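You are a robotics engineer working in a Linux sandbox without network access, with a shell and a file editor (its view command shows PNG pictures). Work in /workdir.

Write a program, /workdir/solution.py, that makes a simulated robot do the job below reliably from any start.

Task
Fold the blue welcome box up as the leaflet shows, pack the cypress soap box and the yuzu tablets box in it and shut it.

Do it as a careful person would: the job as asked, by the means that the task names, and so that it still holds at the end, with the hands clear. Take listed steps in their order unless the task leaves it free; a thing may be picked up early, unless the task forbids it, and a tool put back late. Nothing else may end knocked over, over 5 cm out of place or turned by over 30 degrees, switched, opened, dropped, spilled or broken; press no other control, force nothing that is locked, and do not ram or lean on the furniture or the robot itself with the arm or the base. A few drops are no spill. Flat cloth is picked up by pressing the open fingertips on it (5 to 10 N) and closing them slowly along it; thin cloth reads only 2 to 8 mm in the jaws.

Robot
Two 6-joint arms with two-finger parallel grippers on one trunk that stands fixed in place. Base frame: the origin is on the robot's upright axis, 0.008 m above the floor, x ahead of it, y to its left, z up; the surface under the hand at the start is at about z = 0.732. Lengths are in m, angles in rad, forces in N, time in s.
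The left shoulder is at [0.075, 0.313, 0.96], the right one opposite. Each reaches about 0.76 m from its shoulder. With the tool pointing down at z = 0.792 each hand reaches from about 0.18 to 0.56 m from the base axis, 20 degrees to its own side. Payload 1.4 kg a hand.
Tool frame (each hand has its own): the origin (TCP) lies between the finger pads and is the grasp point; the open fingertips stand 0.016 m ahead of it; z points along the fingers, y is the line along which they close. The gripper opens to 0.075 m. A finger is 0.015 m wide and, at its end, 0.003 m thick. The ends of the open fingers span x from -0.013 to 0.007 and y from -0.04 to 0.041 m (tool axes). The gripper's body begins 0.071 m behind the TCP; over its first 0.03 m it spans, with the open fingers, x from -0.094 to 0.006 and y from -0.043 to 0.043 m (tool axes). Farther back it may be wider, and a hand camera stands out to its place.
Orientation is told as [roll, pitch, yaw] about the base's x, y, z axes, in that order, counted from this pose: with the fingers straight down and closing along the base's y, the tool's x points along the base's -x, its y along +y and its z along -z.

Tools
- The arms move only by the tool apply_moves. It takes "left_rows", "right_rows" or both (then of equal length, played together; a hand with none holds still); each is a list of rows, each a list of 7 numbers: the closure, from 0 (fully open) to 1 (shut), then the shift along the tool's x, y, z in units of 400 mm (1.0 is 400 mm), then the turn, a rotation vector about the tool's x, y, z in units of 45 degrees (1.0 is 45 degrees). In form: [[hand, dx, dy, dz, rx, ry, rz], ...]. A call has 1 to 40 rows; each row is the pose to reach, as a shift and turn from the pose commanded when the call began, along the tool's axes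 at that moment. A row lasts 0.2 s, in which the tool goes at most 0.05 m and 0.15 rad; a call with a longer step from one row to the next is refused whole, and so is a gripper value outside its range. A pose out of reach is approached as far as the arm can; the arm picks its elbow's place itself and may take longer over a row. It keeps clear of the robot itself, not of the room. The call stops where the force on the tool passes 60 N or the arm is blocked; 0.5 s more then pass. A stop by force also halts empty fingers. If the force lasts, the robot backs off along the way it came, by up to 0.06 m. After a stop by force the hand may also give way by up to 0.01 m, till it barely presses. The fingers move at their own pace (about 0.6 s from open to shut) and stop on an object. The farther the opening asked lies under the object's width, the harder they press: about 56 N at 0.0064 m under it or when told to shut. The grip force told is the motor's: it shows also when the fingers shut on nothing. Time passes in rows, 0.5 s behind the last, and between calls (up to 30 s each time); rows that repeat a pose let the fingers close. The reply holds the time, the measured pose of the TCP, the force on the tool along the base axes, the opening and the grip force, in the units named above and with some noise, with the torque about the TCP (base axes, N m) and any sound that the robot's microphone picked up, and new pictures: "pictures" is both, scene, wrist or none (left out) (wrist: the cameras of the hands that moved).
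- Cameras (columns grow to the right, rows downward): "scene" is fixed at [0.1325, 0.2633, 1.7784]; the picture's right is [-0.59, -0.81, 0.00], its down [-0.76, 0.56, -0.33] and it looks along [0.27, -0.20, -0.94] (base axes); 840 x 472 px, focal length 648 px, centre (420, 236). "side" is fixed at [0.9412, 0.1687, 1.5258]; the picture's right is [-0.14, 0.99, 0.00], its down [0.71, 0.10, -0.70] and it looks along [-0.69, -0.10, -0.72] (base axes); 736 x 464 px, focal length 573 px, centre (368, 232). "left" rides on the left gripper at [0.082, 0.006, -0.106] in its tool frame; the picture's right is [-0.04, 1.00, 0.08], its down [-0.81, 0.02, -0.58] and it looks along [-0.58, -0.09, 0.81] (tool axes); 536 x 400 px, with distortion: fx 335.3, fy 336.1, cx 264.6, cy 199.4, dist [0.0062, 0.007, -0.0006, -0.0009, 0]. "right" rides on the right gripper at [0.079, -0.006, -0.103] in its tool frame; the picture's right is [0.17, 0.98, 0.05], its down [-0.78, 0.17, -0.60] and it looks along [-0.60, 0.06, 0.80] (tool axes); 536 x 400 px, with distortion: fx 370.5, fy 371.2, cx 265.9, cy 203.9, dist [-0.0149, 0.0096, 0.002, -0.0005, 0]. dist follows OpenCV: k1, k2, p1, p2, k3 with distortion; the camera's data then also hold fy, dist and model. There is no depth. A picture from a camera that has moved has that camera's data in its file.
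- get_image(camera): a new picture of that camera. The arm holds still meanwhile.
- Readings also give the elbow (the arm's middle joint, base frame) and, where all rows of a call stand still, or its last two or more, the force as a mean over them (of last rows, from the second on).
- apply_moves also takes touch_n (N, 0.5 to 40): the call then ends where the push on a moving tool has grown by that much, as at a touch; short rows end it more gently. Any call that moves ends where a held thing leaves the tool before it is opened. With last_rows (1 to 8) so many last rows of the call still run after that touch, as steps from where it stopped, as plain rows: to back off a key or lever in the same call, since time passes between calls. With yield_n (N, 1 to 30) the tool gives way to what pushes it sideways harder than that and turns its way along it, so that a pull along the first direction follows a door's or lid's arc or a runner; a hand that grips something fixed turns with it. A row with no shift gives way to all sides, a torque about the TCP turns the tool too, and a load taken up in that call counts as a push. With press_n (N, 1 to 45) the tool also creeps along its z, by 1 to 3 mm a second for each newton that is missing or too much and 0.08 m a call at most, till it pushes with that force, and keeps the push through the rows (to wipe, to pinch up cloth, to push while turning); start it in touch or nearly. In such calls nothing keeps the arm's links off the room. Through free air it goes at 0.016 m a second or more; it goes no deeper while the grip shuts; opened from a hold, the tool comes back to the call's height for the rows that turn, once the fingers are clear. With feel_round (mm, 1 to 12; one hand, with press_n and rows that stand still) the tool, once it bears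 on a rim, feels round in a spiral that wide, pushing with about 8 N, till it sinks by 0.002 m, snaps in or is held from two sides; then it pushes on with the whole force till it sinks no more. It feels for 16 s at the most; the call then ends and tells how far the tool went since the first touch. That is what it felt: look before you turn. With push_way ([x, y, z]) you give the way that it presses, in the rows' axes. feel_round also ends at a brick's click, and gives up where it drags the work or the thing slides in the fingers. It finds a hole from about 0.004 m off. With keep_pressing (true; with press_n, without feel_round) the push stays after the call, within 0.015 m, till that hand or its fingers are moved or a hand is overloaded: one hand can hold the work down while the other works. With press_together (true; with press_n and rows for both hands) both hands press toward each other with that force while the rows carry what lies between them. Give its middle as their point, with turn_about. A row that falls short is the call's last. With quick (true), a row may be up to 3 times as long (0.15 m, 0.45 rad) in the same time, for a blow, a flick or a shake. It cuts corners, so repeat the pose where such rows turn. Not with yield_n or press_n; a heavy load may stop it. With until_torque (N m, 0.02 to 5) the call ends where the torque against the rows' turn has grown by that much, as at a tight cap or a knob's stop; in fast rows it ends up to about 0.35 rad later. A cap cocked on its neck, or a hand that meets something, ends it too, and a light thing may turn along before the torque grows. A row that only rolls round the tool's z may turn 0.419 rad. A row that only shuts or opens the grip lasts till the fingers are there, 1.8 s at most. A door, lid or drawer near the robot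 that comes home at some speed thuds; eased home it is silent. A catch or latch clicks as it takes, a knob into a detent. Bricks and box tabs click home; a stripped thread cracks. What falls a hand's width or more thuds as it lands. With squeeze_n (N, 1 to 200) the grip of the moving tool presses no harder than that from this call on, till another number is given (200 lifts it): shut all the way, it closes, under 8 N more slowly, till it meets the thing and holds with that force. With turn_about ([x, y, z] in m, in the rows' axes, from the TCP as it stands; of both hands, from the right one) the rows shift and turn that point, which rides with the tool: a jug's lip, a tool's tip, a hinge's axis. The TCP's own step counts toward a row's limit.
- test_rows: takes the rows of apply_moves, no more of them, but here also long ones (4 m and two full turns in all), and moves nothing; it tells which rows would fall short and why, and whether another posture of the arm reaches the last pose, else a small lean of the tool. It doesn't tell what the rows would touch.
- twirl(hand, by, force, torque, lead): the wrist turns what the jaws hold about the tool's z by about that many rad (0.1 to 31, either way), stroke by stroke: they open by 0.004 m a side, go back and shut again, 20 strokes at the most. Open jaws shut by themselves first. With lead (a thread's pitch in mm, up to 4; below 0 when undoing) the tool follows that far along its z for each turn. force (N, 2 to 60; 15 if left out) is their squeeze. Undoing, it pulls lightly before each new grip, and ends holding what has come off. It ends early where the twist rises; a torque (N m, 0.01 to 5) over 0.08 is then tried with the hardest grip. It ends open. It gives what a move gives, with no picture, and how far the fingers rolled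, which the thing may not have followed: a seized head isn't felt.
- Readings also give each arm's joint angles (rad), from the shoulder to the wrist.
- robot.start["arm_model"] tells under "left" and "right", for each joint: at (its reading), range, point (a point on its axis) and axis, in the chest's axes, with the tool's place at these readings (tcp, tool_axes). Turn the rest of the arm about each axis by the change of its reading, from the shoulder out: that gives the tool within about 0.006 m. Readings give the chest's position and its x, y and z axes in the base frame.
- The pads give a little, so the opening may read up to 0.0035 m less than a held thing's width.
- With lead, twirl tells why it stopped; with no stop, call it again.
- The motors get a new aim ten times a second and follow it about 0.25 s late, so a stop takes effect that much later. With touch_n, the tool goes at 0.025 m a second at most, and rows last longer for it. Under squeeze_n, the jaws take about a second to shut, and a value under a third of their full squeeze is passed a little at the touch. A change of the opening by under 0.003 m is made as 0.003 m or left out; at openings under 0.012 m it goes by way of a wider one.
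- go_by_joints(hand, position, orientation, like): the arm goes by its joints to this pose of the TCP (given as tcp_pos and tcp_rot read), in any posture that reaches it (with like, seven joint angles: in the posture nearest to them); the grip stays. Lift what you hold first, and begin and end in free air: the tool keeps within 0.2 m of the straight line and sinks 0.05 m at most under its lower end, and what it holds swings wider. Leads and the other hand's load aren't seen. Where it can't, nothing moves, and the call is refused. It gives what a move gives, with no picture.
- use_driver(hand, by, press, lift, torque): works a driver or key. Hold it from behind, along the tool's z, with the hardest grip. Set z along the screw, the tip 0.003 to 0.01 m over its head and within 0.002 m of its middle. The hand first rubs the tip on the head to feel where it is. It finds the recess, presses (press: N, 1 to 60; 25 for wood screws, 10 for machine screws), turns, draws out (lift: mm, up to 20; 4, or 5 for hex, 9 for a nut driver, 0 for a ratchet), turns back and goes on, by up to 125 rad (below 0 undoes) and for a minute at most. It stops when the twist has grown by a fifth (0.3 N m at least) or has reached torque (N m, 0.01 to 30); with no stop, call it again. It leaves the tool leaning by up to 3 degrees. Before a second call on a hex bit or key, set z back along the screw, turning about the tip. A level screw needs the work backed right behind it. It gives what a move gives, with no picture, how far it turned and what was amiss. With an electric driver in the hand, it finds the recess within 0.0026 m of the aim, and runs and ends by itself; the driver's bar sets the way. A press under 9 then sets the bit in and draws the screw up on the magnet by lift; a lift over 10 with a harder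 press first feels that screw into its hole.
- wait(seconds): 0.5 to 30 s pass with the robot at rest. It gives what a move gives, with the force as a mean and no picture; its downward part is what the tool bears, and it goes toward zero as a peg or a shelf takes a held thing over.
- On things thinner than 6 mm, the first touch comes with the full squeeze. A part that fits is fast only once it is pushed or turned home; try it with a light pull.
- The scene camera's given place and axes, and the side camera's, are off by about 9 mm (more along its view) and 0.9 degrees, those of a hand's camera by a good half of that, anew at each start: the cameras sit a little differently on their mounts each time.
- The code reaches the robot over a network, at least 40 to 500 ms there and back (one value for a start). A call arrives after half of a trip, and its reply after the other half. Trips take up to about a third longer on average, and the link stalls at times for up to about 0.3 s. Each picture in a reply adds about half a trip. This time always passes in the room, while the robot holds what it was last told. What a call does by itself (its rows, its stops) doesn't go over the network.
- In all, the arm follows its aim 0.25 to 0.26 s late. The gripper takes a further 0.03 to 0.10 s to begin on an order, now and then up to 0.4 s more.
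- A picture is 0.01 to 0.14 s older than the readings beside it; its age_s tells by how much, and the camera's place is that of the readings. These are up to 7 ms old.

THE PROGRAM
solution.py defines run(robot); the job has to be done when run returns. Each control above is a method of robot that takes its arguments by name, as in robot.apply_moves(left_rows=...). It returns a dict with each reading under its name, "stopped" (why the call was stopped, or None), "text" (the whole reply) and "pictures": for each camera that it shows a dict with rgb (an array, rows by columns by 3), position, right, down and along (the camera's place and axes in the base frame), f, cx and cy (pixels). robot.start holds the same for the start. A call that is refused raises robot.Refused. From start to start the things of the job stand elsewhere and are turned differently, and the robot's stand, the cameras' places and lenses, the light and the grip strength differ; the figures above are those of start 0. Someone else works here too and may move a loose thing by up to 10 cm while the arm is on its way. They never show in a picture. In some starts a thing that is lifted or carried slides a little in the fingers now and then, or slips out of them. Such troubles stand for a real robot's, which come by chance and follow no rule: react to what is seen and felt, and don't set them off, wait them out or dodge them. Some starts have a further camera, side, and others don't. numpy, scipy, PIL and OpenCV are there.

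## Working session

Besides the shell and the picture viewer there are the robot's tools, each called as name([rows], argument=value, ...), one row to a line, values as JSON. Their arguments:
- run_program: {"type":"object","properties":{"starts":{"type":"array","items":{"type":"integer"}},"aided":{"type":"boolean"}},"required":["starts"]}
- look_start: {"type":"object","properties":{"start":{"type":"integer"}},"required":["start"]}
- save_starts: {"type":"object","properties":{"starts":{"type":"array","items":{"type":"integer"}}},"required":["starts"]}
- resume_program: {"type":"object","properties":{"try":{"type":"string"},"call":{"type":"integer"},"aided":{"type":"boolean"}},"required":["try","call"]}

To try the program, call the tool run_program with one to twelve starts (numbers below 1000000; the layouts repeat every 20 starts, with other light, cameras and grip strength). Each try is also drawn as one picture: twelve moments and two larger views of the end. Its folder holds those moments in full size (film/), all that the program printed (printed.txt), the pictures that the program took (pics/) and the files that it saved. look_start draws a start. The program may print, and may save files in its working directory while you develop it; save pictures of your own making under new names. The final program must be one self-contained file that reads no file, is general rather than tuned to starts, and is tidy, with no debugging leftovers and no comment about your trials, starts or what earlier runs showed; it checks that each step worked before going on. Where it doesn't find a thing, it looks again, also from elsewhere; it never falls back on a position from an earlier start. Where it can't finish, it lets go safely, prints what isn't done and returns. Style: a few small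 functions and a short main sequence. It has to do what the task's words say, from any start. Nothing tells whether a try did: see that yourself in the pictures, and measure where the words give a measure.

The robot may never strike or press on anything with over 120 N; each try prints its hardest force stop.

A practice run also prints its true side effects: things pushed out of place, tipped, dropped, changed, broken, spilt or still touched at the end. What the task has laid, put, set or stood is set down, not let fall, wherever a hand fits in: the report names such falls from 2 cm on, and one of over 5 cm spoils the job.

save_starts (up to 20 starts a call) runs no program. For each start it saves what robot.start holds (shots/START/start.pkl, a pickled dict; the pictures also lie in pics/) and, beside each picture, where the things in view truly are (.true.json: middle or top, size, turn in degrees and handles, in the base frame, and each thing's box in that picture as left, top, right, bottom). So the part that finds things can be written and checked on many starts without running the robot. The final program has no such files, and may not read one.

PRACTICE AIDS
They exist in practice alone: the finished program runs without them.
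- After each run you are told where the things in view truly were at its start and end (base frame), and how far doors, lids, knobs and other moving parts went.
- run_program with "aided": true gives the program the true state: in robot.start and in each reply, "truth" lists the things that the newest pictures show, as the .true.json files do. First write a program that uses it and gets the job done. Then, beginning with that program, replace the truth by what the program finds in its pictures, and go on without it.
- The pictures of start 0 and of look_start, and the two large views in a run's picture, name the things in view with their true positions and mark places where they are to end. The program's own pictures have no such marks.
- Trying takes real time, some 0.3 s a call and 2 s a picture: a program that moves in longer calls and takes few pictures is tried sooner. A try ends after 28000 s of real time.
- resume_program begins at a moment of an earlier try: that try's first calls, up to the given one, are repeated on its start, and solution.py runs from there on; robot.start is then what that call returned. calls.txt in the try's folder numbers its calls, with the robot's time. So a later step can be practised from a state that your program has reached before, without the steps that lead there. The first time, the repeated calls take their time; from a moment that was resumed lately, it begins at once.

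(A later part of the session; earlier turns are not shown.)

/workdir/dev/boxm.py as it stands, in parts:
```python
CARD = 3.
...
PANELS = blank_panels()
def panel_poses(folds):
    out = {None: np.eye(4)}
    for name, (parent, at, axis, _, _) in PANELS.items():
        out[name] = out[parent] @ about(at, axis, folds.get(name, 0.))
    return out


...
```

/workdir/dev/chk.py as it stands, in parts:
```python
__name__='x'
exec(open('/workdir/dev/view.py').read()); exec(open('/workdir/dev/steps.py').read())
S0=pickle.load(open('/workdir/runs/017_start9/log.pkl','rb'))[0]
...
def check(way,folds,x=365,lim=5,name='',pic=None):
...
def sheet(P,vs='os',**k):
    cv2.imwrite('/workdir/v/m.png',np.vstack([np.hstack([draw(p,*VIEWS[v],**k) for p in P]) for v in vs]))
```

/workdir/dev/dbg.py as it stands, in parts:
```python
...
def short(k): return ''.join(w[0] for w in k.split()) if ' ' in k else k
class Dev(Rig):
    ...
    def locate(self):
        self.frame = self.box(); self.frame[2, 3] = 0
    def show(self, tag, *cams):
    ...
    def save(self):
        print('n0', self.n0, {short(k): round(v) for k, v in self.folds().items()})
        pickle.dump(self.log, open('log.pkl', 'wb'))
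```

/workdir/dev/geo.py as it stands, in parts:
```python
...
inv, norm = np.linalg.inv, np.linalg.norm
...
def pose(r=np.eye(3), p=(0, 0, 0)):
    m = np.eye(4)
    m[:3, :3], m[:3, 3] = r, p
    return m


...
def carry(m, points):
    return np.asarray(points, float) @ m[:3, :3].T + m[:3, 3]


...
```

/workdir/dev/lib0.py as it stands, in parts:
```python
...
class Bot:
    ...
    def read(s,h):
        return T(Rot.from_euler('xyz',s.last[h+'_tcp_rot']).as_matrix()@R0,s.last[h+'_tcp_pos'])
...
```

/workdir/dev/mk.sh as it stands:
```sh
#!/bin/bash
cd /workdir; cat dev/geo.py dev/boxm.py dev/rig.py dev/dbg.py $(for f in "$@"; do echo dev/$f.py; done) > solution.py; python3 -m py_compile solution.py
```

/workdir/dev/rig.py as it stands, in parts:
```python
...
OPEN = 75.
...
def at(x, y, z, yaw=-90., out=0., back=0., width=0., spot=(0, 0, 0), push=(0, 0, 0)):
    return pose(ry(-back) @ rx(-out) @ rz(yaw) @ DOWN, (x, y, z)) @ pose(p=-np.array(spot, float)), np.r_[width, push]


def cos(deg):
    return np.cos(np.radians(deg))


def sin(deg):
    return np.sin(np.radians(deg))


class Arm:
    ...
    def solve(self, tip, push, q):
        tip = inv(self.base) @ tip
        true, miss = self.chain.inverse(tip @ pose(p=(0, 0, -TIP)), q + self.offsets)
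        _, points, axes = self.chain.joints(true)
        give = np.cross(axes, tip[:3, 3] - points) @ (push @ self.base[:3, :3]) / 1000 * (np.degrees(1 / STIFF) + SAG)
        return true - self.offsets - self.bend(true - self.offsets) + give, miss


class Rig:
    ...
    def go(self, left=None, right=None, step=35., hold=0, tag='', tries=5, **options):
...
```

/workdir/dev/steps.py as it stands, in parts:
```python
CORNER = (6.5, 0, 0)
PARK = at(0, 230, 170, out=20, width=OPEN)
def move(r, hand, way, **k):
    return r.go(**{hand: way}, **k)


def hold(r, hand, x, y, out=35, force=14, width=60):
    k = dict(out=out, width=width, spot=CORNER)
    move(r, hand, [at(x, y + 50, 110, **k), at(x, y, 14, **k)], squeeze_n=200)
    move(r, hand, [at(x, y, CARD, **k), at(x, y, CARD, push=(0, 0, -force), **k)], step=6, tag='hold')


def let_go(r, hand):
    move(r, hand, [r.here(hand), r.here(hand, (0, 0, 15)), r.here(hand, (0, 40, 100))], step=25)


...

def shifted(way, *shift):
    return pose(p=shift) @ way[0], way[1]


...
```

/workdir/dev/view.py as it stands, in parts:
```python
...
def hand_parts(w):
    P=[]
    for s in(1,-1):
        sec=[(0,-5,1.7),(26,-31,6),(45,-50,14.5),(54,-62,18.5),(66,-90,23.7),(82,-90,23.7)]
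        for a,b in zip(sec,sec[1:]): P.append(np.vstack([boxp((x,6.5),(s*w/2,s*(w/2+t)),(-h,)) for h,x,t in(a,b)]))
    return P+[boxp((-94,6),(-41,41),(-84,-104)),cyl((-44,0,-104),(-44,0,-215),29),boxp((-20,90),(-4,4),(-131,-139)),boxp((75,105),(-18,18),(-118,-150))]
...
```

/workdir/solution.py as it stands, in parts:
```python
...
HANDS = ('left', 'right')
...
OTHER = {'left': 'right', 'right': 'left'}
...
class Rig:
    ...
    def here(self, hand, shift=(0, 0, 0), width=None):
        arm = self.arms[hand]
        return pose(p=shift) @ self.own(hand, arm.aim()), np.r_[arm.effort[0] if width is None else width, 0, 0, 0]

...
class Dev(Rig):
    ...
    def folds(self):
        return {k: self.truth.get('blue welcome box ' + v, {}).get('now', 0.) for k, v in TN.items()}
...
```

```bash
cd /workdir && cat runs/023_start9/printed.txt | cut -c1-170; echo; cat runs/024_start9/printed.txt | cut -c1-170; tail -12 runs/023_start9/solution.py; tail -16 runs/024_start9/solution.py
```

```text
#1 go: front=19 back=18 || l -2,229,170 e-2,-1,0 r -2,229,167 e-2,-1,-3
#3 hold:  || r -8,169,0 e-8,3,-7
#4 behind:  || l 204,98,35 e2,0,5
#6 push142: lid=9 lbe=-2 lw=7 rbe=-2 || l -46,98,83 e6,0,2
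#7 back: back=77 lid=1 lw=2 || l 95,97,125 e-1,-1,2
#8 off:  || l -1,230,171 e-1,0,1
#9 before:  || l -116,18,6 e0,-1,0
#10 push135: front=126 | box 4,1,0,-1,0| l -22,23,38 e-5,4,2 r -10,167,0 e-10,2,-7
#11 press: front=135 | box 4,1,0,-1,0| l -33,32,17 e-20,13,-19
#12 back: front=78 | box 4,1,0,-1,0| l -81,19,46 e-1,0,-2 r -8,167,0 e-8,2,-7
#13 off:  | box 4,1,0,-1,0| l 0,230,172 e0,0,2
#14 at:  || l -71,125,11 e-1,0,0
#15 90: front=101 lfe=42 lo=-8 lt=4 li=2 ro=2 | box 0,0,3,0,2| l -38,111,21 e-21,18,-2
#16 top: front=93 lfe=61 lo=-0 lt=1 ro=0 | box 6,-7,0,-1,0| l -53,92,16 e-19,34,-3
#17 back: lfe=46 | box 7,-7,1,-1,0| l -27,109,20 e-7,4,-2
#19 at: lfe=32 || l 71,122,15 e1,-2,4
#20 90: lbe=40 lo=-8 lw=33 ro=3 rt=2 | box -1,0,12,0,5| l 36,106,28 e18,13,5
#21 top: back=115 lbe=19 lw=93 | box -1,-1,16,0,7| l 54,70,32 e19,12,13
#22 back: back=96 lbe=22 lo=-0 lw=51 ro=-0 rt=-0 | box -11,3,0,3,0| l 33,105,29 e12,-1,6
#26 shut: lbe=19 | box 1,4,0,0,0| l -38,189,0 e-5,4,-3 w57
#27 tilt: lfe=35 lt=3 li=30 | box 1,4,0,0,0| l -36,186,17 e1,5,-1 w44
#28 off: lfe=32 lt=-1 li=8 | box 0,4,0,0,0| l -34,188,110 e0,1,-1
#29 at:  || l -22,224,5 e1,0,2
#30 70: lt=14 li=50 || l -23,183,47 e1,6,-1
#31 0,90: lo=2 li=74 || l -21,160,43 e3,2,-1
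#32 45,90: lfe=41 lbe=26 lo=15 li=104 ro=3 rt=2 | box 0,-1,11,0,5| l -21,145,68 e2,16,-6
#33 90,90: front=62 lfe=32 lbe=19 lo=13 lt=7 li=95 rbe=-0 ro=-0 rt=-0 || l -25,97,65 e-1,7,-3
#34 90,130: front=58 lfe=18 lt=11 li=130 || l -25,89,41 e-1,13,-1
#35 90,160: front=54 back=54 lfe=15 lbe=15 lo=10 li=141 || l -25,92,32 e-1,8,3
#36 pinch: front=62 back=58 lfe=24 lt=-0 li=75 || l -23,92,26 e1,2,1
#37 open:  || l -24,91,26 e0,1,1
n0 23 {'front': 62, 'back': 58, 'lid': 1, 'tuck': 0, 'lfe': 24, 'lbe': 15, 'lo': 10, 'lt': 0, 'li': 75, 'lw': 51, 'rfe': 0, 'rbe': 0, 'ro': 0, 'rt': 0, 'ri': 0, 'rw': 0}

#1 go: front=78 back=76 | box 4,1,0,-1,0| l 0,230,172 e0,0,2 r -8,167,0 e-8,2,-7
#4 hold:  || r -6,36,1 e-6,2,-5
#5 at:  || l -69,123,12 e0,-1,1
#6 90: lfe=99 || l -23,92,24 e-6,-1,2
#7 top: front=72 lfe=148 || l -31,52,22 e3,-6,3
#8 back: lfe=84 || l -21,106,21 e-1,0,-1
#10 at:  || l 70,124,13 e0,0,2
#11 90: back=80 lbe=92 lw=88 || l 20,94,24 e2,1,0
#12 top: back=75 lbe=151 lw=124 || l 33,54,23 e-2,-4,4
#13 back: back=67 lbe=85 lw=65 || l 21,106,22 e0,0,0
#18 hold:  || l -5,39,1 e-5,4,-6
#19 at:  || r -72,126,9 e-1,1,0
#20 90: front=77 rfe=95 || r -23,93,28 e-3,0,2
#21 top: front=71 rfe=145 || r -31,52,27 e6,-6,6
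#22 back: rfe=82 || r -23,107,24 e0,2,-2
#24 at:  || r 75,123,9 e3,-1,2
#25 90: rbe=96 || r 20,91,29 e-2,-2,0
#26 top: rbe=149 || r 34,54,25 e-4,-4,3
#27 back: rbe=84 || r 25,107,28 e0,1,1
n0 36 {'front': 71, 'back': 68, 'lid': 1, 'tuck': -1, 'lfe': 83, 'lbe': 85, 'lo': 0, 'lt': 0, 'li': 0, 'lw': 64, 'rfe': 82, 'rbe': 84, 'ro': 0, 'rt': 0, 'ri': 0, 'rw': 0}
    move(r, hand, [(m, effort * 4), (m, effort * 6)], tag='open', pictures='wrist')

def run(robot):
    r=Dev(robot,'005_start9','017')
    try:
        r.show('go','scene')
        fold_back(r,'left',(142,))
        fold_front(r,'left',(135,))
        fold_ear(r,'left','front')
        fold_ear(r,'left','back')
        roll_side(r,'left')
    finally: r.save()
    move(r, hand, (m, effort * 0), hold=8, squeeze_n=20, tag='pinch', pictures='wrist')
    move(r, hand, [(m, effort * 4), (m, effort * 6)], tag='open', pictures='wrist')

def run(robot):
    r=Dev(robot,'005_start9','023')
    try:
        r.show('go','scene'); let_go(r,'right'); r.locate()
        hold(r,'right',0,40,35,24,64)
        fold_ear(r,'left','front')
        fold_ear(r,'left','back')
        r.go(PARK); let_go(r,'right'); r.locate()
        hold(r,'left',0,40,35,24,64)
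        fold_ear(r,'right','front')
        fold_ear(r,'right','back')
        r.go(right=PARK); let_go(r,'left')
    finally: r.save()
```

```bash
cd /workdir
cat > dev/e4.py <<'E'

def run(robot):
    r=Dev(robot,'005_start9','023')
    try:
        hand='left'; r.show('go','scene'); r.locate()
        k=dict(out=25,spot=CORNER)
        def p(a,f=3,R=46): return at(-51.5-R*cos(a)-3*sin(a),25,1.5+R*sin(a)-1.5*cos(a),push=(f*sin(a),0,f*cos(a)),**k)
        def h(f): return at(0,170,CARD,out=40,width=OPEN,spot=CORNER,push=(-f,0,-30))
        move(r,hand,[at(-80,60,110,**k),at(-80,25,45,**k)])
        A=np.arange(80,131,10)
        r.go([p(a) for a in A],[h(3)],tag='130')
        for a,f in ((138,8),(142,15),(146,24),(150,34)):
            r.go(p(a,f),h(4),hold=4,tag=f'f{f}',pictures='scene')
        r.go(p(a,f),hold=15,tag='hold',pictures='wrist')
        r.go([p(135,3)]+[p(a,0) for a in (130,115,100,85)]+[at(-80,25,45,**k)],h(0),tag='back',pictures='scene')
    finally: r.save()
E
dev/mk.sh steps e4
```

```text
(no output)
```

resume_program(try="023_start9", call=36, aided=true)

```text
start 9: the program ran to its end; ended at 105 s after 9 calls; force stops 0; side effects: welcome box right inner is still touched; picture: runs/031_start9/film.png
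truly, at the start (base frame, m): blue welcome box middle [0.345, 0.054, 0.749], turned -93.0 degrees; cypress soap box middle [0.515, -0.247, 0.757], turned 140.0 degrees; blue welcome box inside top [0.349, 0.054, 0.751], turned -93.0 degrees; yuzu tablets box middle [0.573, 0.34, 0.756], turned 129.0 degrees; blue welcome box left inner wall middle [0.356, 0.24, 0.749], turned to -0.0 degrees (shut 90.0, open 0.0); blue welcome box right inner wall middle [0.334, -0.132, 0.749], turned to -0.0 degrees (shut 90.0, open 0.0); blue welcome box left wall top middle [0.354, 0.208, 0.749], turned to -0.0 degrees (shut 90.0, open 0.0); blue welcome box right wall top middle [0.336, -0.101, 0.749], turned to -0.0 degrees (shut 90.0, open 0.0); blue welcome box left front ear middle [0.273, 0.171, 0.749], turned to -0.0 degrees (shut 90.0, open 0.0); blue welcome box left outer wall middle [0.352, 0.176, 0.749], turned to -0.0 degrees (shut 90.0, open 0.0); blue welcome box right outer wall middle [0.338, -0.068, 0.749], turned to -0.0 degrees (shut 90.0, open 0.0); blue welcome box right front ear middle [0.26, -0.054, 0.749], turned to -0.0 degrees (shut 90.0, open 0.0); blue welcome box right back ear middle [0.418, -0.063, 0.749], turned to 0.0 degrees (shut 90.0, open 0.0); blue welcome box left back ear middle [0.431, 0.161, 0.749], turned to 0.0 degrees (shut 90.0, open 0.0)
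truly, at the end (base frame, m): blue welcome box middle [0.37, 0.012, 0.749], turned -94.0 degrees; cypress soap box middle [0.515, -0.247, 0.757], turned 140.0 degrees; blue welcome box inside top [0.374, 0.012, 0.751], turned -94.0 degrees; yuzu tablets box middle [0.573, 0.34, 0.756], turned 129.0 degrees; blue welcome box right inner wall middle [0.357, -0.174, 0.749], turned to 0.4 degrees (shut 90.0, open 0.0); blue welcome box right wall top middle [0.359, -0.143, 0.749], turned to -0.4 degrees (shut 90.0, open 0.0); blue welcome box front wall middle [0.318, 0.016, 0.778], turned to 88.4 degrees (shut 90.0, open 0.0); blue welcome box right outer wall middle [0.362, -0.11, 0.749], turned to -0.0 degrees (shut 90.0, open 0.0); blue welcome box right front ear middle [0.306, -0.096, 0.777], turned to -12.4 degrees (shut 90.0, open 0.0); blue welcome box right back ear middle [0.421, -0.104, 0.776], turned to -1.3 degrees (shut 90.0, open 0.0); blue welcome box left front ear middle [0.321, 0.128, 0.777], turned to -12.4 degrees (shut 90.0, open 0.0); blue welcome box right lid wing middle [0.44, -0.096, 0.854], turned to -0.0 degrees (shut 90.0, open 0.0); blue welcome box left outer wall middle [0.379, 0.134, 0.749], turned to 0.1 degrees (shut 90.0, open 0.0); blue welcome box back wall middle [0.429, 0.008, 0.777], turned to 75.9 degrees (shut 90.0, open 0.0); blue welcome box left wall top middle [0.381, 0.166, 0.749], turned to 0.1 degrees (shut 90.0, open 0.0); blue welcome box lid middle [0.447, 0.007, 0.854], turned to 1.3 degrees (shut 90.0, open 0.0)
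truly, parts that move: blue welcome box left inner wall turns from 90 (shut) to 0 (open) degrees: -0 at the start, -0 to -0 on the way, -0 at the end; blue welcome box right inner wall turns from 90 (shut) to 0 (open) degrees: -0 at the start, -0 to 0.5 on the way, 0.4 at the end; blue welcome box left wall top turns from 90 (shut) to 0 (open) degrees: -0 at the start, -0 to 0.1 on the way, 0.1 at the end; blue welcome box right wall top turns from 90 (shut) to 0 (open) degrees: -0 at the start, -0.5 to -0 on the way, -0.4 at the end; blue welcome box left front ear turns from 90 (shut) to 0 (open) degrees: -0 at the start, -29.5 to -0 on the way, -12.4 at the end; blue welcome box left outer wall turns from 90 (shut) to 0 (open) degrees: -0 at the start, -0 to 0.4 on the way, 0.1 at the end; blue welcome box right outer wall turns from 90 (shut) to 0 (open) degrees: -0 at the start, -0 to -0 on the way, -0 at the end; blue welcome box right front ear turns from 90 (shut) to 0 (open) degrees: -0 at the start, -29.5 to -0 on the way, -12.4 at the end
#1 go: front=78 back=76 | box 4,1,0,-1,0| l 0,230,172 e0,0,2 r -8,167,0 e-8,2,-7
#3 130: front=126 || l -22,19,45 e2,0,4 r -11,168,0 e-11,3,-8
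#4 f8: front=137 lfe=-2 rfe=-2 || l -14,20,38 e5,1,2 r -11,167,0 e-11,2,-8
#5 f15: front=140 lfe=-6 rfe=-6 | box 2,0,0,-1,0| l -10,21,35 e7,2,2 r -11,167,0 e-11,2,-8
#6 f24: front=143 lfe=-11 rfe=-11 | box 7,1,0,-2,0| l -3,23,32 e12,4,1 r -9,167,0 e-9,2,-8
#7 f34: front=146 lfe=-18 rfe=-18 | box 7,1,0,-2,0| l -1,24,28 e12,4,-1 r -9,167,0 e-9,2,-8
#8 hold: front=150 lfe=-30 rfe=-30 | box 7,1,0,-2,0| l 1,24,25 e14,4,-3
#9 back: front=88 lfe=-12 rfe=-12 | box 7,1,0,-2,0| l -81,21,46 e-1,2,-2 r -8,167,0 e-8,2,-7
n0 36 {'front': 88, 'back': 76, 'lid': 1, 'tuck': 0, 'lfe': -12, 'lbe': -1, 'lo': 0, 'lt': 0, 'li': 0, 'lw': 2, 'rfe': -12, 'rbe': -1, 'ro': 0, 'rt': 0, 'ri': 0, 'rw': 0}
```

```bash
cd /workdir
cat > dev/t.py <<'E'
exec(open('/workdir/dev/chk.py').read())
P=[]
k=dict(out=25,spot=CORNER)
def p(a,f=3,R=46,y=40): return at(51.5+R*cos(a)+3*sin(a),y,1.5+R*sin(a)-1.5*cos(a),**k)
for x in (365,):
  check(at(150,200,45,**k),dict(back=76,front=88),x,10,'a')
  check(at(150,120,45,**k),dict(back=76,front=88),x,10,'b')
  check(at(150,40,45,**k),dict(back=76,front=88),x,15,'c',P)
  check(at(97,40,45,**k),dict(back=90,front=88),x,15,'d',P)
  check(at(60,40,45,**k),dict(back=105,front=88),x,15,'d')
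  for a in (115,120,135,150): check(p(a),dict(back=a,front=88),x,10,f'{a}',P if a in(120,150) else None)
sheet(P,'os',sc=.8)
E
python3 dev/t.py
```

```text
a    
b tuck/plate 9   
c lid/plate 15 tuck/plate 8   
d lid/plate 3 tuck/plate 3 lw/plate 3   
d lid/plate -1 tuck/plate 6 lw/plate 1   
115 back/tip -0 lid/plate -1 tuck/plate 6 lw/plate 2   
120 back/tip -0 lid/tip 3 lw/plate 6   
135 back/tip -1 lid/tip 4   
150 back/tip -1 lid/tip 6   
```

View /workdir/v/m.png

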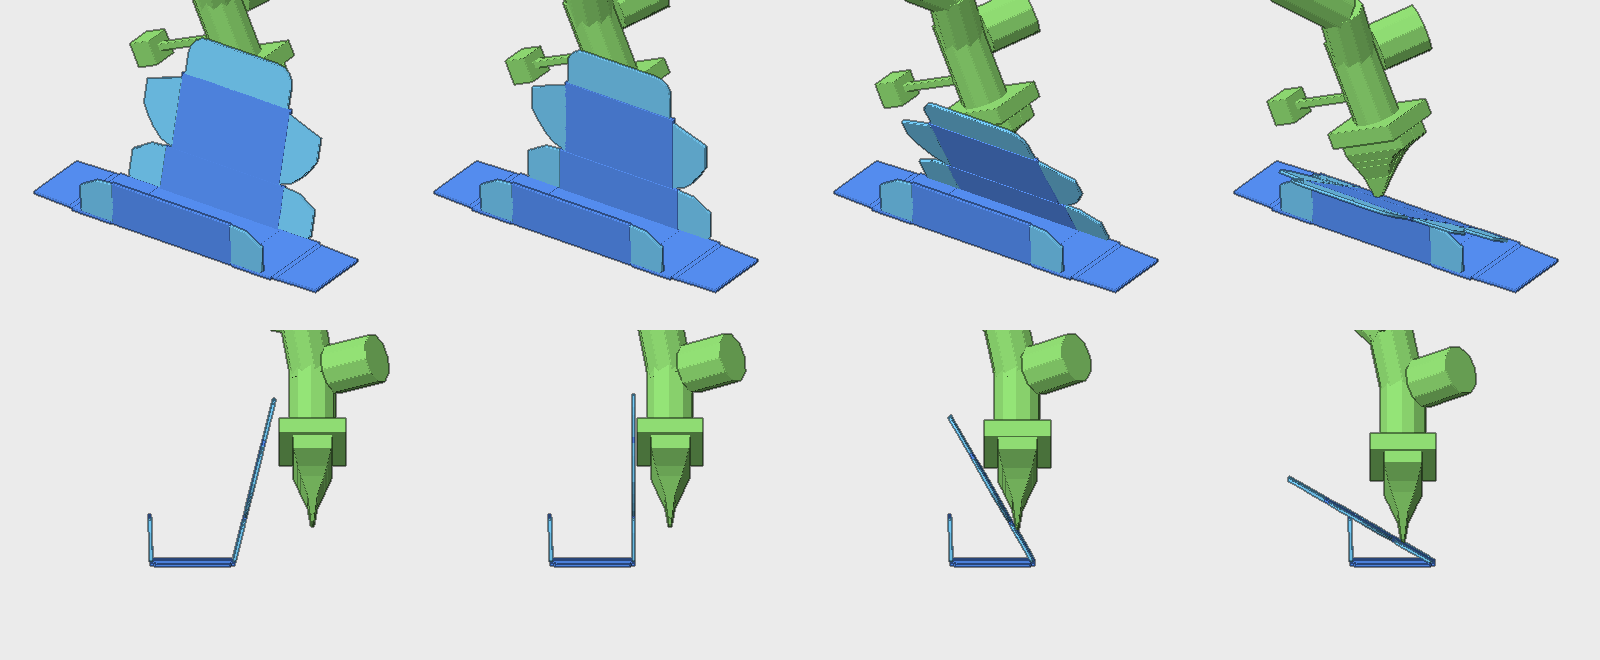

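```bash
cd /workdir && cat > dev/t.py <<'E'
exec(open('/workdir/dev/chk.py').read())
def ear_way(name, wall, e, force=0., off=3.):
    s = 1 if name == 'back' else -1
    m = panel_poses({name: wall, f'left {name} ear': e})[f'left {name} ear']
    yaw = np.interp(e, (30, 100), (YW, -90)) if s > 0 else -90
    return at(*carry(m, (s * 65, 128, -off)) + (0, 0, 1.5), yaw=yaw, out=np.interp(e, (60, 110), (OUT if s > 0 else 30, 44)), back=np.interp(e, (0, 120), (-25 * (s < 0) * s, s * 12)), push=force * (m[:3, 2] if e < 90 else np.array([0, -1., 0])))
P=[]
for YW,OUT in((-30,54),(0,58),(-30,64),(-60,64),(-90,58)):
  print(YW,OUT)
  for e in (-30,-10,10,30,50,70,90,120,150):
    check(ear_way('back',86,e),{'back':86,'front':88,'left back ear':e,'left front ear':85},365,12,f'{e}',P if (YW,OUT)==(-30,64) and e in(-10,30,70,150) else None)
sheet(P,'of',sc=1.1,ctr=(30,130,70))
E
python3 dev/t.py
```

```text
-30 54
-30 lbe/tip -2   
-10 lbe/tip -2 lo/tip 6   
10 lbe/tip -1 lo/tip 8   
30 lbe/tip -1 lo/tip 9   
50 lbe/tip -0 lw/fing -5 lo/tip 9 | low cam 9  
70 lbe/tip -1 lw/fing -5 lo/tip 7 | low cam 6  
90 floor/tip 9 lid/plate 11 lfe/fing 11 lbe/tip -1 lw/plate 8 lo/tip 9 | low cam 16  
120 floor/tip 10 lfe/fing 6 lbe/tip -1 lw/plate 11   
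150 floor/tip 7 back/fing 11 lid/plate 5 lfe/fing 10 lbe/tip -1 lw/plate -2 | low cam 24  
0 58
-30 lbe/tip -2 | low plate 23  
-10 lbe/tip -2 lo/tip 8 | low plate 24  
10 lbe/tip -1 lo/tip 9 | low plate 25  
30 lbe/tip -1 lo/tip 11   
50 lbe/tip -1 lo/tip 9 | low cam 19  
70 lbe/tip -1 lw/fing -6 lo/tip 7 | low cam 2  
90 floor/tip 8 lfe/fing 12 lbe/tip -1 lw/plate 4 lo/tip 8 | low cam 12  
120 floor/tip 10 lfe/fing 6 lbe/tip -1 lw/plate 11   
150 floor/tip 7 back/fing 11 lid/plate 5 lfe/fing 10 lbe/tip -1 lw/plate -2 | low cam 24  
-30 64
-30 lbe/tip -2 | low cam 4  
-10 lbe/tip -2 lo/tip 6 lt/tip 11 | low cam 5  
10 lbe/tip -2 lo/tip 8 lt/tip 11 | low cam 4  
30 lbe/tip -1 lo/tip 9 lt/tip 12 li/plate 11 | low cam 2  
50 lbe/tip -1 lw/fing 6 lo/tip 8 | low cam -17  
70 lbe/tip -1 lw/fing -4 lo/tip 7 | low cam -16  
90 floor/tip 8 lfe/fing 11 lbe/tip -1 lw/plate 8 lo/tip 8 | low cam 5  
120 floor/tip 10 lfe/fing 6 lbe/tip -1 lw/plate 11   
150 floor/tip 7 back/fing 11 lid/plate 5 lfe/fing 10 lbe/tip -1 lw/plate -2 | low cam 24  
-60 64
-30 lbe/tip -2 | low cam -25  
-10 lbe/tip -2 lo/tip 6 lt/tip 12 | low cam -24  
10 lbe/tip -1 lo/tip 6 lt/tip 10 | low cam -24  
30 lbe/tip -1 lw/fing 11 lo/tip 7 lt/tip 12 | low cam -24  
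50 lbe/tip -1 lw/fing 8 lo/tip 8 | low cam -27  
70 lbe/tip -1 lw/plate 5 lo/tip 7 | low cam -16  
90 floor/tip 8 lfe/fing 11 lbe/tip -1 lw/plate 11 lo/tip 8 | low cam 5  
120 floor/tip 10 lfe/fing 6 lbe/tip -1 lw/plate 11   
150 floor/tip 7 back/fing 11 lid/plate 5 lfe/fing 10 lbe/tip -1 lw/plate -2 | low cam 24  
-90 58
-30 lbe/tip -3 lw/fing -1 | low cam -13  
-10 lbe/tip -2 lw/fing 2 lo/tip 7 lt/tip 12 | low cam -12  
10 lbe/tip -2 lw/fing 4 lo/tip 5 lt/tip 12 | low cam -12  
30 lbe/tip -2 lw/fing 4 lo/tip 8 | low cam -11  
50 lbe/tip -1 lw/plate 9 lo/tip 8 | low cam -11  
70 lbe/tip -1 lw/plate 11 lo/tip 7 | low cam -4  
90 floor/tip 9 lfe/tip 10 lbe/tip -1 lo/tip 9 | low cam 11  
120 floor/tip 10 lfe/fing 6 lbe/tip -1 lw/plate 11   
150 floor/tip 7 back/fing 11 lid/plate 5 lfe/fing 10 lbe/tip -1 lw/plate -2 | low cam 24  
```

View /workdir/v/m.png

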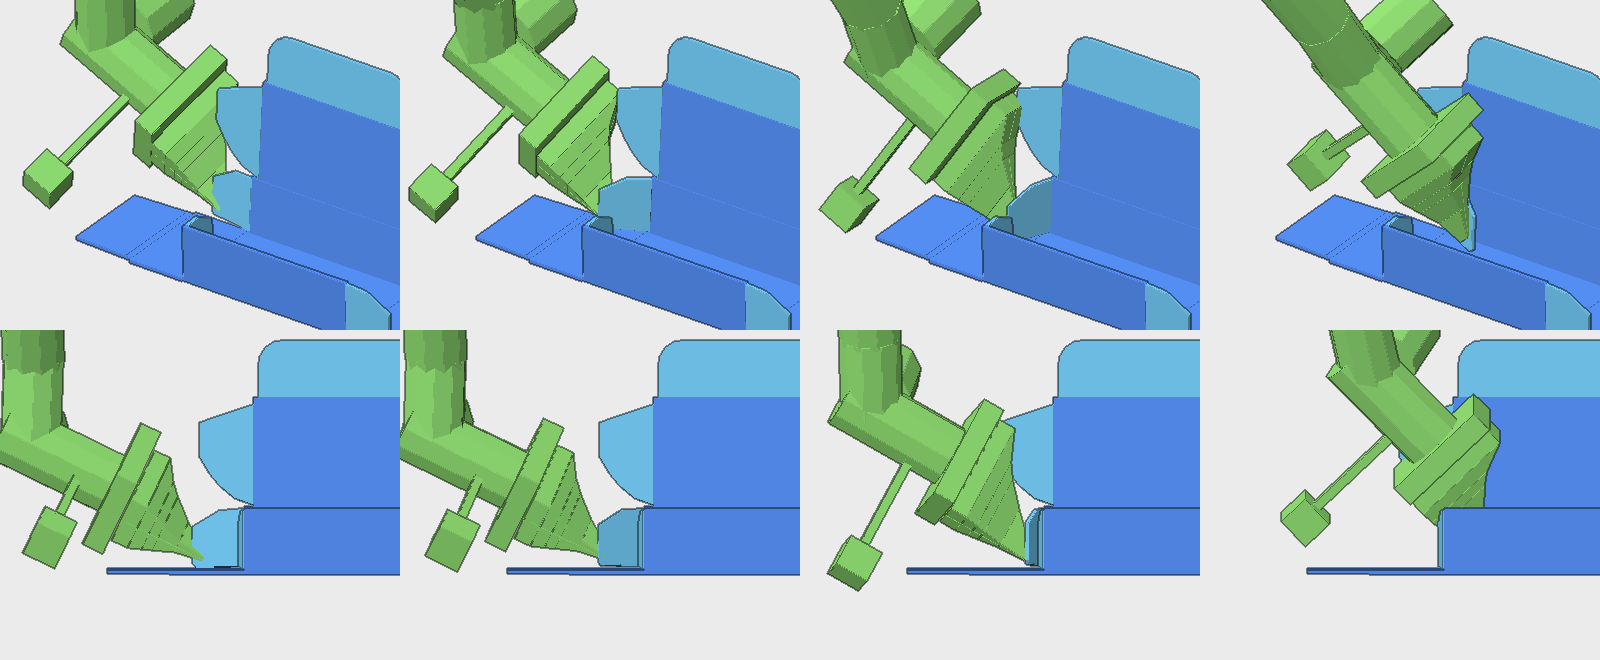

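```bash
cd /workdir && cat > dev/opt.py <<'E'
exec(open('/workdir/dev/chk.py').read())
import functools
def surf(x,d):
    h=ConvexHull(x); O=[]
    for t in h.simplices:
        a,b,c=x[t]; n=int(max(norm(a-b),norm(b-c),norm(a-c))/d)+1
        O+=[a+(b-a)*i/n+(c-a)*j/n for i in range(n+1) for j in range(n+1-i)]
    O=np.array(O); _,i=np.unique((O/d*1.3).round(),axis=0,return_index=True); return np.vstack([x,O[i]])
@functools.lru_cache(None)
def hand_cloud(w):
    H=hand_parts(w); return np.vstack([surf(h,4 if i<10 else 9) for i,h in enumerate(H)])
EQ={k:ConvexHull(v[3][:,:2]).equations for k,v in PANELS.items()}
def pdist(pts,M,k):
    p=carry(inv(pose(p=(0,0,1.5))@M[k]),pts); a=(p[:,:2]@EQ[k][:,:2].T+EQ[k][:,2]).max(1); b=np.abs(p[:,2])-1.5
    return np.where((a<0)&(b<0),np.maximum(a,b),np.hypot(np.maximum(a,0),np.maximum(b,0)))
A0=Arm(S0,'left')
def score(way,folds,touch=(),x=365,free=18,zone=30,soft=()):
    """dict of margins (mm): clearances may shrink toward the tip"""
    m,e=way; C=hand_cloud(round(e[0])); pts=carry(m,C); M=panel_poses(folds); h=-C[:,2]; o={}
    for k in PANELS:
        if k in soft: continue
        d=pdist(pts,M,k); d=np.where(d<=0,d*5-5,d)
        o[short(k)]=(d[h>zone]+6).min() if k in touch else (d+np.clip(8-h/4,0,8)).min()
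    o['low']=pts[h>66,2].min()-25
    c=carry(m,(-44,0,-94))+(x,0,740); o['beam']=np.hypot(c[0]-145,max(0,c[2]-880))-79
    c=carry(m,(90,0,-134))+(x,0,740); o['beamc']=np.hypot(c[0]-145,max(0,c[2]-880))-55
    A0.base=pose(p=(-x,0,-740)); q,miss=A0.solve(m,np.zeros(3),Q0)
    o['ik']=2*np.minimum(q-A0.chain.range[:,0],A0.chain.range[:,1]-q).min()-miss
    return o
A0.base=pose(p=(-365,0,-740)); Q0=A0.solve(at(0,150,100,yaw=0)[0],np.zeros(3),A0.q)[0]
def worst(o,n=3): return ' '.join(f'{k}={v:.0f}' for k,v in sorted(o.items(),key=lambda t:t[1])[:n])
def best(f,grid,n=5):
    import itertools
    R=[(min(o.values()),g,o) for g in itertools.product(*grid) for o in [f(*g)]]; R.sort(key=lambda t:-t[0])
    return R
E
cat > dev/t.py <<'E'
exec(open('/workdir/dev/opt.py').read())
print(A0.chain.range.round())
for name,s in(('back',1),('front',-1)):
  for e in (-30,20,60,90,120,150):
    F={'back':86,'front':86,'left front ear':85,f'left {name} ear':e}
    p=carry(panel_poses(F)[f'left {name} ear'],(s*68,128,-3))+(0,0,1.5)
    R=best(lambda y,o,b:score(at(*p,yaw=y,out=o,back=b),F,(f'left {name} ear',)),((-90,-45,0,45,75),(0,20,35,50),(-15,0,15,30)))
    print(name,e,' | '.join(f'{g} {worst(o,1)}' for y in(-90,-45,0,45,75) for _,g,o in [r for r in R if r[1][0]==y][:1]))
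E
time python3 dev/t.py
```

```text
[[-148.  173.]
 [ -88.  118.]
 [   2.  175.]
 [ -88.   88.]
 [   2.  178.]
 [-118.  118.]]
back -30 (-90, 35, -15) lw=-11 | (-45, 50, -15) low=13 | (0, 50, 0) lbe=14 | (45, 35, 15) lbe=13 | (75, 20, 15) lbe=8
back 20 (-90, 35, 30) lbe=13 | (-45, 50, -15) low=15 | (0, 50, 0) lbe=16 | (45, 20, -15) lbe=13 | (75, 20, 30) lbe=12
back 60 (-90, 35, 15) lbe=14 | (-45, 35, 30) low=5 | (0, 50, 0) low=18 | (45, 35, 30) lbe=15 | (75, 20, 30) lbe=12
back 90 (-90, 35, 15) lfe=8 | (-45, 35, 30) low=5 | (0, 50, 0) lw=2 | (45, 35, 15) lw=11 | (75, 20, 15) lfe=7
back 120 (-90, 0, 30) lfe=11 | (-45, 20, 30) lfe=5 | (0, 50, -15) low=-7 | (45, 35, 30) lfe=1 | (75, 20, 15) lfe=8
back 150 (-90, 0, 30) front=15 | (-45, 20, 30) lid=-11 | (0, 0, -15) back=-12 | (45, 50, 30) low=-3 | (75, 0, 30) lfe=13
front -30 (-90, 0, 30) lfe=13 | (-45, 50, -15) low=13 | (0, 35, -15) low=9 | (45, 20, -15) lfe=10 | (75, 20, -15) lfe=11
front 20 (-90, 35, 30) low=16 | (-45, 50, -15) lfe=14 | (0, 50, 0) lfe=16 | (45, 35, 15) lfe=14 | (75, 20, 30) lfe=16
front 60 (-90, 35, 0) lfe=13 | (-45, 35, 15) lw=12 | (0, 50, 0) low=18 | (45, 35, 15) low=17 | (75, 20, 30) lfe=14
front 90 (-90, 35, 0) lfe=12 | (-45, 20, 15) lw=6 | (0, 35, 30) beamc=17 | (45, 35, 15) lfe=17 | (75, 20, 0) lfe=13
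front 120 (-90, 35, 0) lfe=9 | (-45, 35, 15) lw=9 | (0, 35, 30) front=5 | (45, 35, 15) lfe=13 | (75, 20, 0) lfe=10
front 150 (-90, 35, -15) lfe=14 | (-45, 20, 0) lid=-10 | (0, 50, 15) front=5 | (45, 35, 0) low=4 | (75, 20, -15) lfe=12
real	0m8.668s
user	0m8.844s
sys	0m0.028s
```

```bash
cd /workdir && cat > dev/t.py <<'E'
exec(open('/workdir/dev/opt.py').read())
for name,s,other in(('back',1,-12),('front',-1,85),('back',1,85),('front',-1,-12)):
  def f(y,o,b0,b1):
    out={}
    for e in (-35,20,60,90,120,152):
      F={'back':86,'front':86,'left front ear':other,'left back ear':other,f'left {name} ear':e}
      p=carry(panel_poses(F)[f'left {name} ear'],(s*68,126,-3))+(0,0,1.5)
      if e<0: F[f'left {name} ear']=-20
      out.update({f'{k}@{e}':v for k,v in score(at(*p,yaw=y,out=o,back=np.interp(e,(0,150),(b0,b1))),F,(f'left {name} ear',)).items()})
    return out
  R=best(f,((55,70,85),(15,22,30),(-10,10,25),(-15,0,15,30)))
  print(name,other)
  for _,g,o in R[:4]: print('  ',g,worst(o,4))
E
time python3 dev/t.py
```

```text
back -12
   (85, 22, 25, 30) lbe@-35=6 lbe@20=11 low@-35=11 low@152=11
   (70, 30, 25, 30) lw@152=5 lbe@-35=6 low@-35=6 low@20=9
   (70, 30, 10, 30) low@-35=5 lw@152=5 lbe@-35=7 low@20=8
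   (70, 30, -10, 30) low@-35=1 lw@152=5 low@20=5 lw@60=8
front 85
   (85, 22, 25, -15) low@-35=11 lbe@120=11 lfe@60=11 lfe@20=11
   (85, 15, 10, -15) lfe@20=9 lfe@-35=9 lfe@60=9 lfe@120=9
   (85, 22, 10, -15) lfe@-35=9 lbe@120=10 lfe@20=10 lfe@60=12
   (85, 15, 25, -15) lfe@120=8 lfe@20=10 lfe@60=10 lfe@90=10
back 85
   (70, 30, -10, 30) low@-35=1 lfe@120=3 lfe@152=5 lw@152=5
   (70, 30, 10, 30) lfe@120=1 lfe@152=5 low@-35=5 lw@152=5
   (70, 22, -10, 30) tuck@-35=0 lid@-35=3 lw@152=4 lw@60=4
   (85, 22, 10, 30) tuck@-35=0 lid@-35=1 lfe@120=2 lw@-35=5
front -12
   (85, 22, 25, -15) low@-35=11 lfe@60=11 lfe@20=11 lfe@120=12
   (85, 15, 10, -15) lfe@20=9 lfe@-35=9 lfe@60=9 lfe@120=9
   (85, 22, 10, -15) lfe@-35=9 lfe@20=10 lfe@60=12 lfe@152=12
   (70, 22, 10, -15) lfe@-35=9 lfe@20=10 lfe@60=11 lfe@152=12
real	0m22.679s
user	0m22.851s
sys	0m0.032s
```

```bash
cd /workdir && python3 - <<'E'
s=open('dev/steps.py').read()
a=s.index("def ear_way"); b=s.index("def shifted")
s=s[:a]+'''def wall_way(s, a, force=3., reach=46.):
    return at(s * (51.5 + reach * cos(a) + 3 * sin(a)), 25, 1.5 + reach * sin(a) - 1.5 * cos(a), out=25, spot=CORNER,
              push=(-s * force * sin(a), 0, force * cos(a)))


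def press_wall(r, hand, s, force=34):
    def h(f):
        return at(0, 170, CARD, out=40, width=OPEN, spot=CORNER, push=(s * f, 0, -30))
    k = dict(out=25, spot=CORNER)
    way = [at(150, 200, 120, **k), at(150, 130, 45, **k), at(150, 25, 45, **k)] if s > 0 else [at(-85, 60, 110, **k), at(-85, 25, 45, **k)]
    move(r, hand, way, squeeze_n=200, tag='behind')
    arc = np.arange(115 if s > 0 else 75, 136, 10)
    r.go(**{hand: [wall_way(s, a) for a in arc], OTHER[hand]: h(3)}, tag='135')
    r.go(**{hand: [wall_way(s, 140, 12), wall_way(s, 148, force)], OTHER[hand]: h(4)}, hold=25, tag='press', pictures='scene')
    r.go(**{hand: [wall_way(s, 135)] + [wall_way(s, a, 0) for a in arc[::-1]] + way[::-1], OTHER[hand]: h(0)}, tag='off', pictures='scene')


def ear_way(name, wall, e, force=0.):
    s = 1 if name == 'back' else -1
    m = panel_poses({name: wall, f'left {name} ear': e})[f'left {name} ear']
    return at(*carry(m, (s * 68, 126, -3)) + (0, 0, 1.5), yaw=85, out=22, back=np.interp(e, (0, 150), (25, 30 if s > 0 else -15)),
              push=force * (m[:3, 2] if e < 90 else np.array([0, -1., 0])))


def fold_ear(r, hand, name, top=152):
    r.locate()
    wall = r.folds()[name]
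    first = ear_way(name, wall, -35)
    move(r, hand, [shifted(first, 0, 80, 100), shifted(first, 0, 35, 20), first], squeeze_n=200, tag='at')
    move(r, hand, [ear_way(name, wall, e, 2) for e in np.arange(-15, 91, 15)], tag='90')
    move(r, hand, [ear_way(name, wall, e, 2) for e in np.linspace(105, top, 4)], hold=15, tag='top')
    move(r, hand, [ear_way(name, wall, e) for e in (130, 110, 90, 70)], tag='back')
    move(r, hand, r.here(hand, (0, 60, 60)))


'''+s[b:]
open('dev/steps.py','w').write(s)
E
cat > dev/e4.py <<'E'

def run(robot):
    r=Dev(robot,'005_start9','031')
    try:
        r.show('go','scene'); r.locate()
        move(r,'left',[at(-80,60,110,out=25),PARK])
        press_wall(r,'left',1)
        let_go(r,'right'); r.locate()
        for hand in HANDS:
            hold(r,OTHER[hand],0,42,35,24,64)
            fold_ear(r,hand,'back')
            fold_ear(r,hand,'front')
            move(r,hand,PARK); let_go(r,OTHER[hand]); r.locate()
        r.show('end','scene')
    finally: r.save()
E
dev/mk.sh steps e4; tail -12 runs/026_start9/solution.py
```

```text
    m, effort = roll_way(90, 180)
    move(r, hand, (m, effort * 0), hold=8, squeeze_n=20, tag='pinch', pictures='wrist')
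    move(r, hand, [(m, effort * 4), (m, effort * 6)], tag='open', pictures='wrist')

def run(robot):
    r=Dev(robot,'005_start9','024')
    try:
        r.show('go','scene'); r.locate()
        slide(r,r.W@pose(p=(415,0,747.5))); r.locate()
        hold(r,'left',0,130,40,26,64)
        roll_side(r,'right')
    finally: r.save()
```

resume_program(try="031_start9", call=45, aided=true)

```text
start 9: the program ran to its end; ended at 208 s after 36 calls; force stops 0; side effects: none; picture: runs/032_start9/film.png
truly, at the start (base frame, m): blue welcome box middle [0.345, 0.054, 0.749], turned -93.0 degrees; cypress soap box middle [0.515, -0.247, 0.757], turned 140.0 degrees; blue welcome box inside top [0.349, 0.054, 0.751], turned -93.0 degrees; yuzu tablets box middle [0.573, 0.34, 0.756], turned 129.0 degrees; blue welcome box left inner wall middle [0.356, 0.24, 0.749], turned to -0.0 degrees (shut 90.0, open 0.0); blue welcome box right inner wall middle [0.334, -0.132, 0.749], turned to -0.0 degrees (shut 90.0, open 0.0); blue welcome box left wall top middle [0.354, 0.208, 0.749], turned to -0.0 degrees (shut 90.0, open 0.0); blue welcome box right wall top middle [0.336, -0.101, 0.749], turned to -0.0 degrees (shut 90.0, open 0.0); blue welcome box left front ear middle [0.273, 0.171, 0.749], turned to -0.0 degrees (shut 90.0, open 0.0); blue welcome box left outer wall middle [0.352, 0.176, 0.749], turned to -0.0 degrees (shut 90.0, open 0.0); blue welcome box right outer wall middle [0.338, -0.068, 0.749], turned to -0.0 degrees (shut 90.0, open 0.0); blue welcome box right front ear middle [0.26, -0.054, 0.749], turned to -0.0 degrees (shut 90.0, open 0.0); blue welcome box right back ear middle [0.418, -0.063, 0.749], turned to 0.0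 degrees (shut 90.0, open 0.0); blue welcome box left back ear middle [0.431, 0.161, 0.749], turned to 0.0 degrees (shut 90.0, open 0.0)
truly, at the end (base frame, m): blue welcome box middle [0.372, 0.016, 0.749], turned -94.0 degrees; cypress soap box middle [0.515, -0.247, 0.757], turned 140.0 degrees; blue welcome box inside top [0.376, 0.015, 0.751], turned -94.0 degrees; yuzu tablets box middle [0.573, 0.34, 0.756], turned 129.0 degrees; blue welcome box left lid wing middle [0.457, 0.113, 0.854], turned to 1.4 degrees (shut 90.0, open 0.0); blue welcome box left front ear middle [0.345, 0.109, 0.779], turned to 85.6 degrees (shut 90.0, open 0.0); blue welcome box left back ear middle [0.414, 0.105, 0.781], turned to 84.1 degrees (shut 90.0, open 0.0); blue welcome box lid middle [0.45, 0.01, 0.854], turned to -1.6 degrees (shut 90.0, open 0.0); blue welcome box left outer wall middle [0.38, 0.138, 0.749], turned to 0.0 degrees (shut 90.0, open 0.0); blue welcome box left wall top middle [0.382, 0.17, 0.749], turned to 0.1 degrees (shut 90.0, open 0.0); blue welcome box front wall middle [0.317, 0.019, 0.778], turned to 82.1 degrees (shut 90.0, open 0.0); blue welcome box back wall middle [0.43, 0.012, 0.777], turned to 76.2 degrees (shut 90.0, open 0.0); blue welcome box tuck flap middle [0.47, 0.009, 0.926], turned to 0.4 degrees (shut 90.0, open 0.0); blue welcome box left inner wall middle [0.384, 0.202, 0.749], turned to -0.0 degrees (shut 90.0, open 0.0); blue welcome box right lid wing middle [0.444, -0.092, 0.854], turned to -0.0 degrees (shut 90.0, open 0.0); blue welcome box right inner wall middle [0.36, -0.17, 0.749], turned to 0.4 degrees (shut 90.0, open 0.0)
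truly, parts that move: blue welcome box left inner wall turns from 90 (shut) to 0 (open) degrees: -0 at the start, -0 to -0 on the way, -0 at the end; blue welcome box right inner wall turns from 90 (shut) to 0 (open) degrees: -0 at the start, -0 to 0.5 on the way, 0.4 at the end; blue welcome box left wall top turns from 90 (shut) to 0 (open) degrees: -0 at the start, -0 to 0.1 on the way, 0.1 at the end; blue welcome box right wall top turns from 90 (shut) to 0 (open) degrees: -0 at the start, -0.5 to -0 on the way, -0.4 at the end; blue welcome box left front ear turns from 90 (shut) to 0 (open) degrees: -0 at the start, -29.5 to 151.8 on the way, 85.6 at the end; blue welcome box left outer wall turns from 90 (shut) to 0 (open) degrees: -0 at the start, -0 to 0.4 on the way, 0 at the end; blue welcome box right outer wall turns from 90 (shut) to 0 (open) degrees: -0 at the start, -0 to 0.1 on the way, 0 at the end; blue welcome box right front ear turns from 90 (shut) to 0 (open) degrees: -0 at the start, -29.5 to 152.6 on the way, 86.1 at the end
#1 go: front=88 back=76 lfe=-12 rfe=-12 | box 7,1,0,-2,0| l -81,21,46 e-1,2,-2 r -8,167,0 e-8,2,-7
#3 behind:  || l 151,17,50 e1,-2,2
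#4 135: back=128 || l 28,19,36 e7,0,-2 r -5,169,2 e-5,4,-6
#5 press: back=148 lbe=-23 rbe=-23 || l 6,18,14 e-8,-1,-16 r -3,168,3 e-3,3,-4
#6 off: back=86 lbe=-9 rbe=-9 | box 2,0,0,-1,0| l 148,193,118 e-2,-1,-4 r -9,169,0 e-9,4,-7
  ! 8  the right forearm leant on something, up to 4 N
#9 hold: front=84 back=80 | box -2,1,0,1,0| r -5,40,2 e-5,4,-5
#10 at:  || l 86,122,21 e9,4,8
#11 90: back=81 lbe=100 || l 17,90,23 e-2,-3,-1
#12 top: back=77 lid=-2 lbe=149 || l 30,53,23 e-5,-6,2
#13 back: lbe=84 || l 21,105,21 e-1,0,-2
#15 at:  || l -74,117,16 e2,0,1
#16 90: lfe=98 || l -18,92,24 e0,-1,3
#17 top: lfe=152 || l -31,57,22 e3,-2,2
#18 back: lfe=86 || l -22,104,22 e-1,-1,0
#23 hold:  || l -6,41,1 e-6,5,-6
#24 at:  || r 90,122,19 e12,4,7
#25 90: back=79 rbe=97 || r 19,92,25 e-1,-1,-1
#26 top: back=76 rbe=151 || r 33,56,25 e-3,-4,3
#27 back: rbe=85 || r 23,105,25 e-1,0,0
  out of reach at right 10 [ 36.  18. 166. -38.  88. 115.]
#29 at:  || r -80,120,16 e-4,2,1
#30 90: rfe=97 || r -19,92,24 e-1,-1,1
  out of reach top right 1 [ 27.  33. 119.  23.  65. 115.]
  out of reach top right 4 [ 27.  35. 117.  26.  63. 115.]
#31 top: rfe=153 || r -32,56,23 e3,-4,2
#32 back: rfe=86 || r -23,104,22 e-2,-1,0
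#36 end:  || l -2,79,105 e-2,2,-2
n0 45 {'front': 82, 'back': 76, 'lid': -2, 'tuck': 0, 'lfe': 86, 'lbe': 84, 'lo': 0, 'lt': 0, 'li': 0, 'lw': 1, 'rfe': 86, 'rbe': 85, 'ro': 0, 'rt': 0, 'ri': 0, 'rw': 0}
```

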